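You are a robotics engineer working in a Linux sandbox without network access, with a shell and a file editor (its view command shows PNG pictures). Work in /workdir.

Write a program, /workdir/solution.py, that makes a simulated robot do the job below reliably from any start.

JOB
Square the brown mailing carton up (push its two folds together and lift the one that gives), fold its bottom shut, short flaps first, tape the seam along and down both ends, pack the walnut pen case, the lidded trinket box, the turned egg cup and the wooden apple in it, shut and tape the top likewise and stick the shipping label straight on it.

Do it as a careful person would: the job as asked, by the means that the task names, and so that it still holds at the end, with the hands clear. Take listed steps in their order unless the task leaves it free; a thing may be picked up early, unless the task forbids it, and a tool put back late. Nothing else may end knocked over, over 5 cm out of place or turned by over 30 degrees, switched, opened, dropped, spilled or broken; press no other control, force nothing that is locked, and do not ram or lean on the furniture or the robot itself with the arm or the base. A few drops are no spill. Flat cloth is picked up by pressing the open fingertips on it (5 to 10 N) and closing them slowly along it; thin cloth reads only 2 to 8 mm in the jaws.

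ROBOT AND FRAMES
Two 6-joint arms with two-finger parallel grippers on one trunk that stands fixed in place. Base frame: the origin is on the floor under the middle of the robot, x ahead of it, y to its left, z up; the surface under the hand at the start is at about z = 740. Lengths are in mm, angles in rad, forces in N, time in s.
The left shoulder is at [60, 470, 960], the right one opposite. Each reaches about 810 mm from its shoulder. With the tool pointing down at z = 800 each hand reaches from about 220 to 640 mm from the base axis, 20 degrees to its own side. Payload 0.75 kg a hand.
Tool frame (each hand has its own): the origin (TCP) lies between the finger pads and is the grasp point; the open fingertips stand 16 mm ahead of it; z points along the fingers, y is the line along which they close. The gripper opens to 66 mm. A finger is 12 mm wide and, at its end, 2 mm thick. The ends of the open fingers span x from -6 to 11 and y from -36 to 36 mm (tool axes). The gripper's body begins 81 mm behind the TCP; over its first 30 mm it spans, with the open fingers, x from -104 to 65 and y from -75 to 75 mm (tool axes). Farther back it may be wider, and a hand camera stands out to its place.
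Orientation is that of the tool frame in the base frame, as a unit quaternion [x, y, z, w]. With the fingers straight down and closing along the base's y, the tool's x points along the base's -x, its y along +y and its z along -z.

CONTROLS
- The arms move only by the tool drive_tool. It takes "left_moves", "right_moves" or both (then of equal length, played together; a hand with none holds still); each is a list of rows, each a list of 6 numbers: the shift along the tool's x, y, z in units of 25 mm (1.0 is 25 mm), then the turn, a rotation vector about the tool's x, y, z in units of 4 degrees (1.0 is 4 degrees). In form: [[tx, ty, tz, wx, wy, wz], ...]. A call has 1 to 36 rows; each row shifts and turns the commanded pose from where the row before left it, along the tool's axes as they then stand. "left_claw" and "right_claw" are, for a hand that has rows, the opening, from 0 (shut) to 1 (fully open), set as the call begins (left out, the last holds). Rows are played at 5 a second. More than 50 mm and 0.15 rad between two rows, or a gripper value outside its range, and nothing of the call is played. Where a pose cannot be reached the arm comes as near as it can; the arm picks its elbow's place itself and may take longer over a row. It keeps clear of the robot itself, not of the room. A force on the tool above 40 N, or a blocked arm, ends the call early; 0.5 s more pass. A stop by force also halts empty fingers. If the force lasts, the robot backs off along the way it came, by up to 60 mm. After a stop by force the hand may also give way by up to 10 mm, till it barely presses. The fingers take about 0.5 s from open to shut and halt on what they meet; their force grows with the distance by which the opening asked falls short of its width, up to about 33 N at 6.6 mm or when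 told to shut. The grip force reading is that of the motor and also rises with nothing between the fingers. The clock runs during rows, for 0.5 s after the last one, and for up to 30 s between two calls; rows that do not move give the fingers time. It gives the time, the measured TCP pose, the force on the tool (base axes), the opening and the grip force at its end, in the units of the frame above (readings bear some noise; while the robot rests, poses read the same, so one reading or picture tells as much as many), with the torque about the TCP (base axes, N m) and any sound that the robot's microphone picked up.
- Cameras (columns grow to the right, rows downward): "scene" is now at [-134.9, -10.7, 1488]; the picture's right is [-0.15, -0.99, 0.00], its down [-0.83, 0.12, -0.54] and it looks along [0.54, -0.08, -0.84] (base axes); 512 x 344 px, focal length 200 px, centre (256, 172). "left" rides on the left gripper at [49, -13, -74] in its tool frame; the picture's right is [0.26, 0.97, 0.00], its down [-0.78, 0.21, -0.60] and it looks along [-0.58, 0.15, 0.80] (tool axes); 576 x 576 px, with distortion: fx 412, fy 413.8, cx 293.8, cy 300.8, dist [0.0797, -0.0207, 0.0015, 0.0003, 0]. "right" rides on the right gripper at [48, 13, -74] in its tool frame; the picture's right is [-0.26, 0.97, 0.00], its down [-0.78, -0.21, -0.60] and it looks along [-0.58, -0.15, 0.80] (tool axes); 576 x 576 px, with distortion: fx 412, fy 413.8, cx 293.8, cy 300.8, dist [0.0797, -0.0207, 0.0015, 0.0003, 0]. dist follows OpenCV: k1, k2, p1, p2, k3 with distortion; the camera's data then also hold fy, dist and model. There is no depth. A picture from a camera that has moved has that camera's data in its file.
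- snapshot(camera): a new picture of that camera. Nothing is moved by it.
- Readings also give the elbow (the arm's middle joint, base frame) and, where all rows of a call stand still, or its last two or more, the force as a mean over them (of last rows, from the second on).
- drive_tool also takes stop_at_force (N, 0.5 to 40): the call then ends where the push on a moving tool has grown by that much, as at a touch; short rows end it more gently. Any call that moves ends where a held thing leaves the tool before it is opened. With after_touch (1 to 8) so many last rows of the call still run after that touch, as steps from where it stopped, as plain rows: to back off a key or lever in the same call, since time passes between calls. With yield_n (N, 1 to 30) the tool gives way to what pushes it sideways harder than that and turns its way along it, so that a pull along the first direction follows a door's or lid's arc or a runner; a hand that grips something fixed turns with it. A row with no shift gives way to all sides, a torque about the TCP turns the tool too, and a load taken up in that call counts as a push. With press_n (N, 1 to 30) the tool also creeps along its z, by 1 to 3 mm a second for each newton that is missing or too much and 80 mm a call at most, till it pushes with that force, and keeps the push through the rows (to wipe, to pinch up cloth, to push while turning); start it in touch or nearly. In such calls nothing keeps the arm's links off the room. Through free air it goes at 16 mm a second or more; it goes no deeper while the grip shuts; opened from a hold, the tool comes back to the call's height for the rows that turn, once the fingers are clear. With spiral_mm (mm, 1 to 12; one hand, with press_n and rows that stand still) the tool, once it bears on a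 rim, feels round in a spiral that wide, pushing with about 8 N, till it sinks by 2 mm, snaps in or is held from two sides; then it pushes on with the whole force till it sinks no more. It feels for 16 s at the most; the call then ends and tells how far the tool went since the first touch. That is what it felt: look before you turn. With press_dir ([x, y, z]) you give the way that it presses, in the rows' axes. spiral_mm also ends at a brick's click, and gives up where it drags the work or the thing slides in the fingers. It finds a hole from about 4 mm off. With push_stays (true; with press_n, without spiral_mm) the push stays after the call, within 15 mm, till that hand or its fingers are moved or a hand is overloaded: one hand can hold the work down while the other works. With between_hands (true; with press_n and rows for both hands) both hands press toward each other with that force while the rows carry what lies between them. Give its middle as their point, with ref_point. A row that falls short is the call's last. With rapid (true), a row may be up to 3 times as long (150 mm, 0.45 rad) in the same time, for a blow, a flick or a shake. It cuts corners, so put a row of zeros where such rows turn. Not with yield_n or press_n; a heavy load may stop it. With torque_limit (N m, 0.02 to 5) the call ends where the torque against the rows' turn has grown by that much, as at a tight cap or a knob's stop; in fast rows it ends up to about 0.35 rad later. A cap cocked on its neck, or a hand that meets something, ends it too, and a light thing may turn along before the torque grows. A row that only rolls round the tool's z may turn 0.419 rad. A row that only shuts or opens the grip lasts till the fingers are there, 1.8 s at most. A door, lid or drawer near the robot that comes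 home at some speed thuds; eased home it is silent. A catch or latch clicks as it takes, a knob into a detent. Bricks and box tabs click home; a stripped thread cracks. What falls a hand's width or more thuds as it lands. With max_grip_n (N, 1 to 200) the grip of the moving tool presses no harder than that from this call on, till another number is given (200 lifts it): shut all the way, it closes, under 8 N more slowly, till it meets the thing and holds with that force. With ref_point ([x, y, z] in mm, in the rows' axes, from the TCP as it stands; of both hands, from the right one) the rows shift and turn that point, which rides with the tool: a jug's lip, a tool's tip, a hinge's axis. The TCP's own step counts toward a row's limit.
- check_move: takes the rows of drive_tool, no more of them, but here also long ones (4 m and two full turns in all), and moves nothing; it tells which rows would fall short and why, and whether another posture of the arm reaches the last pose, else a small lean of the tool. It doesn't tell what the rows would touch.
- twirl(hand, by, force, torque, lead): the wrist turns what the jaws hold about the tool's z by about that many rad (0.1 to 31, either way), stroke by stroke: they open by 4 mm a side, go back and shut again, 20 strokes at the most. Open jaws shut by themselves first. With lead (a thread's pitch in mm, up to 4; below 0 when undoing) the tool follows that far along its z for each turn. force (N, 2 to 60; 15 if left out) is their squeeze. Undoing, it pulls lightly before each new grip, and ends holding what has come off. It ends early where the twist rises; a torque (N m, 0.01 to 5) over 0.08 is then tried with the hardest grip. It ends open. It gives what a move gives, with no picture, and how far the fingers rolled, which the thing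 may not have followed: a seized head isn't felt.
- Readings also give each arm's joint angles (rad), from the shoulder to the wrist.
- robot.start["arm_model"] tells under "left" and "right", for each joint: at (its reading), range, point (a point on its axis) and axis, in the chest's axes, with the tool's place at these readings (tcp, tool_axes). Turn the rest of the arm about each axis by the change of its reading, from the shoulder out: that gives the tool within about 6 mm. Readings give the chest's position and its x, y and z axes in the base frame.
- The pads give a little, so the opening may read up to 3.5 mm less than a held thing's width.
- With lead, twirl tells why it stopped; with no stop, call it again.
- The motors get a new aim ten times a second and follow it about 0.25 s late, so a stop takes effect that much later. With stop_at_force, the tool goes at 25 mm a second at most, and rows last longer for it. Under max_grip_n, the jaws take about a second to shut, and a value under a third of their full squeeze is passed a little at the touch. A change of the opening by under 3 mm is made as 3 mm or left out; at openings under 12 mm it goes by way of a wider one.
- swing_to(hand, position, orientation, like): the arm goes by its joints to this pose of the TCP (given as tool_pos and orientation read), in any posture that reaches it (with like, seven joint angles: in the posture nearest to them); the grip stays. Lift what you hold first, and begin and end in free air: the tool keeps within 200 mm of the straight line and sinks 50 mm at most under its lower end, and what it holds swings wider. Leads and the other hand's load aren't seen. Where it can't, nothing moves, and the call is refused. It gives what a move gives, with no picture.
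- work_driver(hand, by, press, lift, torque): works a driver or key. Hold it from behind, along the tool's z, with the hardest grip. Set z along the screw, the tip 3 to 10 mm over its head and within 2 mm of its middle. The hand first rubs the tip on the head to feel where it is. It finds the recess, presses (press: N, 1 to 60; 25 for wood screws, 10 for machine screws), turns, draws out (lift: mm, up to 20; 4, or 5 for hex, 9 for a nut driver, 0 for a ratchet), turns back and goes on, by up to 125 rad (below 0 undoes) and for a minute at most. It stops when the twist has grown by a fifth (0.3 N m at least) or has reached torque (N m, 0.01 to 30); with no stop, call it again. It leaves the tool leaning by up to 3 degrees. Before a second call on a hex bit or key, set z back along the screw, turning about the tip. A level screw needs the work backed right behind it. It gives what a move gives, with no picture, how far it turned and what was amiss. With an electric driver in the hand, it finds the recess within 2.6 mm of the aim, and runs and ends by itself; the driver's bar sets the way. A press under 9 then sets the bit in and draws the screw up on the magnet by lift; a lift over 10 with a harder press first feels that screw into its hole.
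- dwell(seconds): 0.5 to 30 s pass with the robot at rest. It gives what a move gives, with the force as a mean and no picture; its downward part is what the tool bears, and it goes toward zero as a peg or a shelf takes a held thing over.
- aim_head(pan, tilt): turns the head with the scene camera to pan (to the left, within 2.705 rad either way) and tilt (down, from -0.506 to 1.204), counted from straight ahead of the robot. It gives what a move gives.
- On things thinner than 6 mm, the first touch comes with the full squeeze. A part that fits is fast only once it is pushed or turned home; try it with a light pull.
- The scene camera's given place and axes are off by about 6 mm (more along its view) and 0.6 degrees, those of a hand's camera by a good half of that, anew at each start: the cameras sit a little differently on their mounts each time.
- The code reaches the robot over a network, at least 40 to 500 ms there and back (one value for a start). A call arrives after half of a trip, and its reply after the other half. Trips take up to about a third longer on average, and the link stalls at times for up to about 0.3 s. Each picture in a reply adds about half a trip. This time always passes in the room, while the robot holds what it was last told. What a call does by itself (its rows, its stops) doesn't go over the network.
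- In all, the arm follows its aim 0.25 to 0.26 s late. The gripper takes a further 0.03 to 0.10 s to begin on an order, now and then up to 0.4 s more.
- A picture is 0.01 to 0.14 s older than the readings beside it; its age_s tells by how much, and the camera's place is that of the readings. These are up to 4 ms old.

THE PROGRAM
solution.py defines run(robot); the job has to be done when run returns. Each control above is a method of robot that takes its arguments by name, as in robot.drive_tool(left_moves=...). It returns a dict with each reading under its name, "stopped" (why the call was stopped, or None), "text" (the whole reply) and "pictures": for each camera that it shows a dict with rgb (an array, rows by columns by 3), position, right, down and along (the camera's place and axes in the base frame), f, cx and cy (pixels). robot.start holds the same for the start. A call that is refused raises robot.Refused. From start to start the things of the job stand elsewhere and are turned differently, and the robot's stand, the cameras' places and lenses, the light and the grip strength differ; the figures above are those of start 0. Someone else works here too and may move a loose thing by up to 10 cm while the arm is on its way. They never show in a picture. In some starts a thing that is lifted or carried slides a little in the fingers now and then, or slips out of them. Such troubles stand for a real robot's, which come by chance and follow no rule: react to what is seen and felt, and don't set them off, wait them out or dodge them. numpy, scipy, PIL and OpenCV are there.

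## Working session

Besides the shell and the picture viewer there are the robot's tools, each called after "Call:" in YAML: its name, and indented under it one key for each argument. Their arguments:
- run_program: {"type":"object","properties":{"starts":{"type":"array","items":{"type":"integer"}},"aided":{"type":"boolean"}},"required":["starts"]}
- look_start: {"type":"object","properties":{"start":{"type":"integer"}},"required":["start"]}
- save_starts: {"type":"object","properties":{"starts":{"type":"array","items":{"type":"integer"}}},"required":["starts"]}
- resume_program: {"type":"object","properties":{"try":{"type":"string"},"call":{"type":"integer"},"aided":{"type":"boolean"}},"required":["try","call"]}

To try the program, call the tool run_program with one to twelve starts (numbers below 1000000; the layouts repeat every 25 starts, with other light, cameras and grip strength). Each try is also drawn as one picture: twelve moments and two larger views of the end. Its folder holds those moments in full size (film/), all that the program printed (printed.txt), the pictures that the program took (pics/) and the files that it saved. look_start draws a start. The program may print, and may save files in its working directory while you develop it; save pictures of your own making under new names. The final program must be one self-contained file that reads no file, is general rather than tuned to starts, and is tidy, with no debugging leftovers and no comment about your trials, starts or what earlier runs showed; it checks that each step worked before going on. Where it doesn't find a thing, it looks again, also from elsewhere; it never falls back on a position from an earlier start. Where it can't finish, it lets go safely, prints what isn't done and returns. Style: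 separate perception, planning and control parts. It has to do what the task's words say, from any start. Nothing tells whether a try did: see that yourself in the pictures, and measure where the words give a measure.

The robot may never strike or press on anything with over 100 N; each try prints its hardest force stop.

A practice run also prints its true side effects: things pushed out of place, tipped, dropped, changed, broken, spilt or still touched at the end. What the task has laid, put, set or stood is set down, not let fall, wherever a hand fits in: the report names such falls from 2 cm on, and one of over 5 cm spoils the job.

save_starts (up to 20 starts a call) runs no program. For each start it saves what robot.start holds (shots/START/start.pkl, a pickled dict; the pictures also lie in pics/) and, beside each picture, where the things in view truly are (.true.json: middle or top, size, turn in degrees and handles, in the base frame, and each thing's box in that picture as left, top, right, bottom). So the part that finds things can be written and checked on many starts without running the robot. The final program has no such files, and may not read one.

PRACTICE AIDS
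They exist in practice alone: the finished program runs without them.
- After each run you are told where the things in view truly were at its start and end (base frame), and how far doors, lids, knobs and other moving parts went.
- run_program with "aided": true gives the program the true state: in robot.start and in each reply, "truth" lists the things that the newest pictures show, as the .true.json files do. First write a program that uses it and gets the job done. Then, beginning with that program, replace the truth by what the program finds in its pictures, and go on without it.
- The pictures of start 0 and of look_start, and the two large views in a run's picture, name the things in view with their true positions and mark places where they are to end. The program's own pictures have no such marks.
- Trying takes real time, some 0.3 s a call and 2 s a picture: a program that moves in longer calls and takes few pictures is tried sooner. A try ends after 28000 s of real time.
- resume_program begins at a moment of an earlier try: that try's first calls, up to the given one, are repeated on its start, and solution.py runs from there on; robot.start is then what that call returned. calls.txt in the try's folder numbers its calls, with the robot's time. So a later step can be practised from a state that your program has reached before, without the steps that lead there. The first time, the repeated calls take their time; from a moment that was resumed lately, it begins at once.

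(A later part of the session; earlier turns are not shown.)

View /workdir/tmp/m.png

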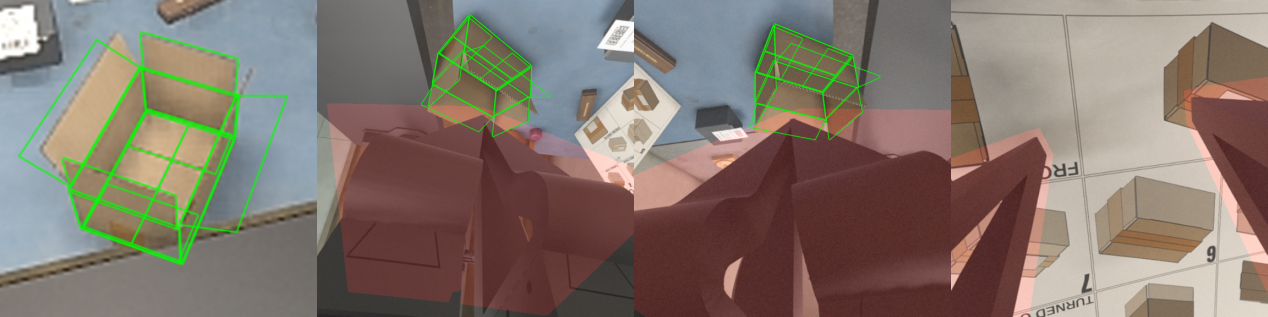

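```bash
cd /workdir; wc -l src/*; ls tools tmp | head -100
```

```text
   117 src/10_geometry.py
   110 src/20_arm.py
   167 src/25_things.py
   209 src/30_camera.py
   116 src/32_calibration.py
   162 src/34_finding.py
    88 src/40_paths.py
   173 src/42_routes.py
   119 src/44_poses.py
   336 src/46_planner.py
   227 src/50_control.py
   176 src/60_cell.py
   207 src/62_handling.py
   236 src/64_carton.py
   130 src/66_taping.py
    91 src/70_job.py
  2664 total
tmp:
32_old.py
a.py
b.py
c.py
cal2.py
d.py
e1.py
fing.py
fits.pkl
fl.pkl
k.py
lay2.pkl
layouts.pkl
m.png
m2.png
m3.png
mock
mock_a.txt
mock_all.txt
mock_b.txt
rp
src_v1
t.py
t1.py
t2.py
t3.py
t4.py
t5.py
t6.py
t7.py
views_51.pkl
views_53_4.pkl
views_54_4.pkl
views_55_4.pkl

tools:
build.sh
ed.py
go.sh
guns.py
last.sh
lay.py
lg.sh
mock.py
mock_more.py
mockall.sh
mont.py
off.py
rp.py
slots.py
tc.py
tv.py
views.py
vm.py
why.py
```

```bash
cd /workdir; cat src/10_geometry.py src/20_arm.py src/25_things.py
```

```text
"""Sets up a flat mailing carton, packs it, tapes it and labels it with two light arms.

Parts, in this order: geometry, arm model, perception, planning, control, the job.
Lengths are in mm and angles in rad unless a name says degrees.
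"""
import itertools

import cv2
import numpy as np
from scipy.spatial.distance import cdist
from scipy.spatial.transform import Rotation

# ======================================================================================
# Geometry
# ======================================================================================

X, Y, Z = np.eye(3)
TABLE = 740.0
DEG = np.pi / 180


class Failed(Exception):
    """A step could not be done, or its check did not pass."""


def unit(v):
    v = np.asarray(v, float)
    return v / np.linalg.norm(v)


def rx(a):
    c, s = np.cos(a), np.sin(a)
    return np.array([[1, 0, 0], [0, c, -s], [0, s, c]])


def ry(a):
    c, s = np.cos(a), np.sin(a)
    return np.array([[c, 0, s], [0, 1, 0], [-s, 0, c]])


def rz(a):
    c, s = np.cos(a), np.sin(a)
    return np.array([[c, -s, 0], [s, c, 0], [0, 0, 1]])


def turn(vector):
    return cv2.Rodrigues(np.asarray(vector, float))[0]


def turn_vector(matrix):
    return Rotation.from_matrix(matrix).as_rotvec()


def wrap(angle, period=2 * np.pi):
    return (angle + period / 2) % period - period / 2


def axes(z, x):
    """The rotation whose z axis is z and whose x axis is as near to x as can be."""
    z = unit(z)
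    x = unit(x - z * np.dot(x, z))
    return np.column_stack([x, np.cross(z, x), z])


class Pose:
    """A place p and a rotation R. pose @ other chains poses, pose(points) maps points."""

    def __init__(self, p=(0, 0, 0), R=np.eye(3)):
        self.p = np.array(p, float)
        self.R = np.array(R, float)

    def __matmul__(self, other):
        return Pose(self.p + self.R @ other.p, self.R @ other.R)

    def __call__(self, points):
        return np.asarray(points, float) @ self.R.T + self.p

    def inverse(self):
        return Pose(-self.R.T @ self.p, self.R.T)

    def shifted(self, shift):
        return Pose(self.p + shift, self.R)

    def backed(self, distance):
        """The pose drawn back along its own z axis."""
        return self.shifted(-distance * self.R[:, 2])

    def turned(self, vector, about):
        R = turn(vector)
        return Pose(about + R @ (self.p - about), R @ self.R)

    def toward(self, other, share):
        return Pose(self.p + (other.p - self.p) * share,
                    self.R @ turn(turn_vector(self.R.T @ other.R) * share))

    def apart(self, other):
        """Distance and angle to another pose."""
        cosine = (np.sum(self.R * other.R) - 1) / 2
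        return np.linalg.norm(other.p - self.p), np.arccos(np.clip(cosine, -1, 1))

    @property
    def yaw(self):
        return np.arctan2(self.R[1, 0], self.R[0, 0])


def on_table(x, y, yaw=0.0):
    return Pose([x, y, TABLE], rz(yaw))


CORNER_SIGNS = np.array(list(itertools.product((-1.0, 1.0), repeat=3)))
BOX_EDGES = [(i, j) for i in range(8) for j in range(i + 1, 8) if i ^ j in (1, 2, 4)]


def box_corners(pose, size):
    return pose(CORNER_SIGNS * np.asarray(size) / 2)


# ======================================================================================
# Arm model
# ======================================================================================

HANDS = ("left", "right")
JOINT_RANGE = np.array([[-3.054, 3.054], [-1.815, 1.221], [0.035, 3.106],
                        [-3.054, 3.054], [-1.832, 2.199], [-3.054, 3.054]])
JOINT_STIFFNESS = np.array([70.0, 450.0, 400.0, 60.0, 120.0, 14.0])    # N m / rad
UPPER_ARM = np.array([60.0, 0.0, 300.0])
FOREARM = 300.0
WRIST_TO_TCP = 199.7
FINGERTIP = 16.0
FULL_GAP = 66.0
FINGER = np.array([[x, y, z] for z, xs, ys in ((18, (-3, 11), (-2, 4)), (-20, (-15, 22), (0, 17)),
                                               (-50, (-28, 32), (2, 32))) for x in xs for y in ys], float)
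TOOL_AXES = ry(np.pi / 2)
CAMERA_MOUNT = {"left": Pose([48.6, -13, -74.2], turn(np.array([-31.17, -23.98, 72.42]) * DEG)),
                "right": Pose([48.6, 13, -74.2], turn(np.array([-25.65, -33.32, 100.8]) * DEG))}


def other_wrist(q):
    """The joint angles that give the same tool pose with the wrist bent the other way."""
    return np.array([*q[:3], wrap(q[3] + np.pi), -q[4], wrap(q[5] + np.pi)])


class Arm:
    """Kinematics of one arm, with the errors of its joint readings and camera mount."""

    def __init__(self, name):
        self.name = name
        self.side = 1.0 if name == "right" else -1.0
        self.shoulder = np.array([60.0, -470.0 * self.side, 960.0])
        self.errors = np.zeros(12)    # six joint offsets, then the camera's shift and turn

    @property
    def offsets(self):
        return self.errors[:6]

    @property
    def mount(self):
        nominal = CAMERA_MOUNT[self.name]
        return Pose(nominal.p + self.errors[6:9], turn(self.errors[9:]) @ nominal.R)

    def chain(self, q):
        """The tool's pose, and a point on and the direction of each joint's axis."""
        s = self.side
        waist = rz(s * q[0])
        elbow = self.shoulder + waist @ ry(q[1]) @ UPPER_ARM
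        fore = waist @ ry(q[1] + q[2] - np.pi / 2)
        wrist = elbow + FOREARM * fore[:, 0]
        hand = fore @ rx(s * q[3]) @ ry(q[4])
        tool = Pose(wrist + WRIST_TO_TCP * hand[:, 0], hand @ rx(s * q[5]) @ TOOL_AXES)
        points = np.array([self.shoulder, self.shoulder, elbow, wrist, wrist, wrist])
        directions = np.array([s * Z, waist[:, 1], waist[:, 1], s * fore[:, 0], hand[:, 1],
                               s * hand[:, 0]])
        return tool, points, directions

    def tool(self, q):
        return self.chain(q)[0]

    def joints(self, pose, near=None):
        """Joint angles for a tool pose (None if too far), nearest to the given ones."""
        s = self.side
        wrist = pose.p - WRIST_TO_TCP * pose.R[:, 2] - self.shoulder
        out, upper = np.hypot(wrist[0], wrist[1]), np.linalg.norm(UPPER_ARM)
        cosine = (wrist @ wrist - upper ** 2 - FOREARM ** 2) / (2 * upper * FOREARM)
        if abs(cosine) > 1:
            return None
        bend, crook = np.arccos(cosine), np.arctan2(UPPER_ARM[0], UPPER_ARM[2])
        waist = np.arctan2(wrist[1], wrist[0])
        lift = (np.arctan2(out, wrist[2]) - crook
                - np.arctan2(FOREARM * np.sin(bend), upper + FOREARM * cosine))
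        M = (rz(waist) @ ry(lift + bend + crook - np.pi / 2)).T @ pose.R @ TOOL_AXES.T
        q = np.array([s * waist, lift, bend + crook, s * np.arctan2(M[1, 0], -M[2, 0]),
                      np.arccos(np.clip(M[0, 0], -1, 1)), s * np.arctan2(M[0, 1], M[0, 2])])
        return q if near is None else min(q, other_wrist(q), key=lambda q: np.abs(q - near)[3:].sum())

    def may_reach(self, point):
        return np.linalg.norm(point - self.shoulder) < 800

    def spare(self, q):
        """How far the joints are from their limits and from the stretched arm."""
        if q is None:
            return -1.0
        motor = q - self.offsets
        return min(np.min(motor - JOINT_RANGE[:, 0]), np.min(JOINT_RANGE[:, 1] - motor),
                   (motor[2] - 0.35) / 2)

    def torques(self, q, force, point):
        """Joint torques (N m) that go with a force at a point."""
        _, points, directions = self.chain(q)
        return np.sum(np.cross(point - points, force) * directions, axis=1) / 1000

    def stiffness(self, q, point):
        """The matrix that gives the force (N) that shifts a point on the tool (mm)."""
        _, points, directions = self.chain(q)
        J = np.cross(directions, point - points)
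        return np.linalg.inv(J.T @ (J / JOINT_STIFFNESS[:, None]) / 1000)

    def friction_lag(self, q, sense):
        """By how much the joints rest off their command after moving in the given sense."""
        tool, points, _ = self.chain(q)
        outward = rz(self.side * q[0])[:, 0]
        reach = (np.array([points[2], points[3], tool.p]) - self.shoulder) @ outward / 1000
        load = reach @ [8.3, 8.9, 3.6]
        middle = np.array([0, 0.07 * load, 0.0, 0, 0.1, 0])
        half = np.array([0.15, 0.25 + 0.08 * abs(load), 0.48, 0.25, 0.2, 0.15])
        return (middle - half * sense) * DEG


# ======================================================================================
# Models of the things
# ======================================================================================

LONG, SHORT, HEIGHT, FLAP, CARD = 210.0, 140.0, 101.0, 71.0, 3.4
SQUARE = np.pi / 2


class Block:
    """A box-shaped solid: its middle's pose, its size and the radius of its upright edges."""

    def __init__(self, pose, size, rounding=0.0):
        self.pose, self.size, self.rounding = pose, np.array(size, float), rounding

    @property
    def corners(self):
        return box_corners(self.pose, self.size)

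    @property
    def skin(self):
        """Points all round its sides."""
        half = self.size / 2
        angles = np.linspace(0, 2 * np.pi, 13)[:-1]
        core = np.array([[x, y] for x in np.linspace(-1, 1, 7) for y in np.linspace(-1, 1, 7)
                         if max(abs(x), abs(y)) == 1]) * (half[:2] - self.rounding)
        ring = self.rounding * np.column_stack([np.cos(angles), np.sin(angles)])
        rim = np.unique(np.round((core[:, None] + ring).reshape(-1, 2)), axis=0)
        return self.pose([[x, y, z] for x, y in rim for z in (-half[2], 0, half[2])])

    def placed(self, pose):
        return Block(pose @ self.pose, self.size, self.rounding)


def block(low, high, rounding=0.0):
    low, high = np.array(low, float), np.array(high, float)
    return Block(Pose((low + high) / 2), high - low, rounding)


class Carton:
    """The carton. Its frame lies in the tube's middle, x along the long walls and z toward the
    end that is worked on. Walls 0 to 3 face -y, +x, +y and -x. lean is the short walls' angle
    to x; flaps holds the inward angles of the four flaps at the +z end, then at the other."""

    def __init__(self, pose, lean=SQUARE, flaps=None):
        self.pose, self.lean = pose, lean
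        self.flaps = np.zeros((2, 4)) if flaps is None else np.array(flaps, float)

    def placed(self, pose):
        return Carton(pose, self.lean, self.flaps)

    def wall(self, k):
        """The middle of a wall's inner face: x along the wall, y into the carton."""
        middle = (X * LONG / 2 if k % 2 else -rz(self.lean)[:, 0] * SHORT / 2) * (1 if k < 2 else -1)
        return self.pose @ Pose(middle, rz((self.lean if k % 2 else 0) + np.pi * (k // 2)))

    def hinge(self, k, end=0):
        """The middle of a flap's crease: x along it, y into the carton, z out of the tube."""
        return (self.wall(k) @ Pose(R=ry(np.pi * end))
                @ Pose([0, -CARD / 2, HEIGHT / 2 - 3.6 * (k % 2)]))

    def flap(self, k, end=0, angle=None):
        """As hinge, but with z along the flap."""
        return self.hinge(k, end) @ Pose(R=rx(-(self.flaps[end, k] if angle is None else angle)))

    def blocks(self, without=()):
        """The walls and flaps, without the given flaps of the end that is worked on."""
        parts = []
        for k, width in enumerate((LONG, SHORT) * 2):
            tall = HEIGHT / 2 - 3.6 * (k % 2)
            wall = block([-width / 2 - 1, -CARD, -tall], [width / 2 + 1, 0, tall])
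            sheet = block([2.5 - width / 2, -CARD / 2, 0], [width / 2 - 2.5, CARD / 2, FLAP + 0.3])
            parts.append(wall.placed(self.wall(k)))
            parts += [sheet.placed(self.flap(k, end)) for end in (0, 1) if end or k not in without]
        return parts

    def boxes(self, without=()):
        return np.array([part.corners for part in self.blocks(without)])

    def resting(self):
        """The carton moved up or down onto the table."""
        low = self.boxes(without=range(4))[..., 2].min()
        return self.placed(self.pose.shifted(Z * (TABLE - low)))

    def folded(self, degrees):
        """The carton with the flaps of the end that is worked on at these angles."""
        return Carton(self.pose, self.lean, [np.ones(4) * degrees * DEG, self.flaps[1]])

    @property
    def place(self):
        """Where a lying carton lies, as lying_carton takes it."""
        return on_table(*self.wall(0).p[:2], self.pose.yaw)

    def over(self):
        """The same carton, with the other end as the one that is worked on."""
        return Carton(self.pose @ Pose(R=rx(np.pi)), np.pi - self.lean, self.flaps[::-1, [2, 1, 0, 3]])


def lying_carton(place, lean):
    """The carton on its front wall, with the bottom as the end that is worked on. place lies
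    under that wall's middle, with x from the left fold to the right one and y to the top."""
    middle = [np.cos(lean) * SHORT / 2, 0, np.sin(lean) * SHORT / 2 + CARD]
    return Carton(place @ Pose(middle, rx(np.pi / 2)), lean)


FLAT_LEAN = 2 * DEG
FLAT_BOXES = lying_carton(Pose(), FLAT_LEAN).boxes()
FLAT_MIDDLE = np.array([SHORT / 2, 0, 5])
LID, FLOOR, END = HEIGHT / 2 + CARD / 2, 1.5 * CARD - HEIGHT / 2, LONG / 2 + CARD    # of the shut carton


def lathe(profile, x=0.0, y=0.0):
    """Points on a round solid, from (radius, height) pairs."""
    angles = np.arange(36) * np.pi / 18
    return np.array([[x + r * np.cos(a), y + r * np.sin(a), z] for r, z in profile for a in angles])


class Thing:
    """A loose thing, in a frame that lies on the table under its middle: the blocks that it
    fills, and what it looks like as {colour: convex solids}. symmetry is the least turn that
    leaves it the same (0 if round). It is gripped along its y, where it is width wide, at
    height hold and depth behind the fingertips."""

    def __init__(self, blocks, looks, symmetry=0.0, width=0.0, hold=0.0, depth=0.0):
        self.blocks, self.looks, self.symmetry = blocks, looks, symmetry
        self.width, self.hold, self.depth = width, hold, depth
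        self.skin = np.concatenate([part.skin for part in blocks])

    def blocks_at(self, pose):
        return [part.placed(pose) for part in self.blocks]


def round_item(width, height, colour, profiles, hold, depth):
    return Thing([block([-width / 2, -width / 2, 0], [width / 2, width / 2, height], width / 2)],
                 {colour: [lathe(profile) for profile in profiles]}, 0.0, width, hold, depth)


def blocks_of(things, without=()):
    """The blocks of things ({name: pose})."""
    return [part for name, pose in things.items() if name not in without for part in THINGS[name].blocks_at(pose)]


PEN_CASE = block([-72, -20, 0], [72, 20, 26])
LABEL, FEEDER_TOP = block([-50, -30, -0.2], [50, 30, 0]), 75.0
HANDLE = block([-153, -27, 15], [-24, -6, 43])
ROLLER, ROLLER_RADIUS = np.array([141.5, -50.7, 29.0]), 12.0
THINGS = {
    "tape gun": Thing([block([-154, -28, 13], [-20, -5, 45]), block([-19, -46, 0], [91, 64, 56], 54),
                       block([60, -63, 0], [154, -20, 56])],
                      {"red": [HANDLE.corners, lathe([(37, 53)], 36, 9.5)],
                       "tape": [lathe([(54, 5), (54, 53)], 36, 9.5)]}, 2 * np.pi, 21),
    "label": Thing([block([-27, -61, 0], [94, 61, FEEDER_TOP]), LABEL.placed(Pose(Z * FEEDER_TOP))],
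                   {"white": [LABEL.corners + Z * FEEDER_TOP]}, 2 * np.pi),
    "trinket box": round_item(52, 43, "purple", [[(25, 0), (26, 27), (23, 34), (4, 43)]], 22, 9),
    "apple": round_item(54, 41, "orange", [[(13, 0), (23, 7), (27, 19), (24, 31), (15, 38)]], 19, 8),
    "pen case": Thing([PEN_CASE], {"walnut": [PEN_CASE.corners]}, np.pi, 40, 19, 8),
    "egg cup": round_item(44, 42, "pale", [[(19, 0), (19, 4), (8, 14)], [(8, 12), (18, 24), (22, 42)]], 39, 13)}
ITEMS = ("pen case", "trinket box", "egg cup", "apple")
GUN = THINGS["tape gun"]

TABLE_TOP = block([-400, -1500, 600], [1500, 1500, TABLE])
PLATFORM = block([-400, -800, 770], [186, 800, 826])      # what the robot's shoulders stand on


def backdrop(things):
    """The room behind the farthest of the things, where the board with the instructions stands."""
    front = max([560.0] + [part.corners[:, 0].max() for part in blocks_of(things)]) + 45
    return block([front, -900, TABLE], [1100, 900, 1050])
```

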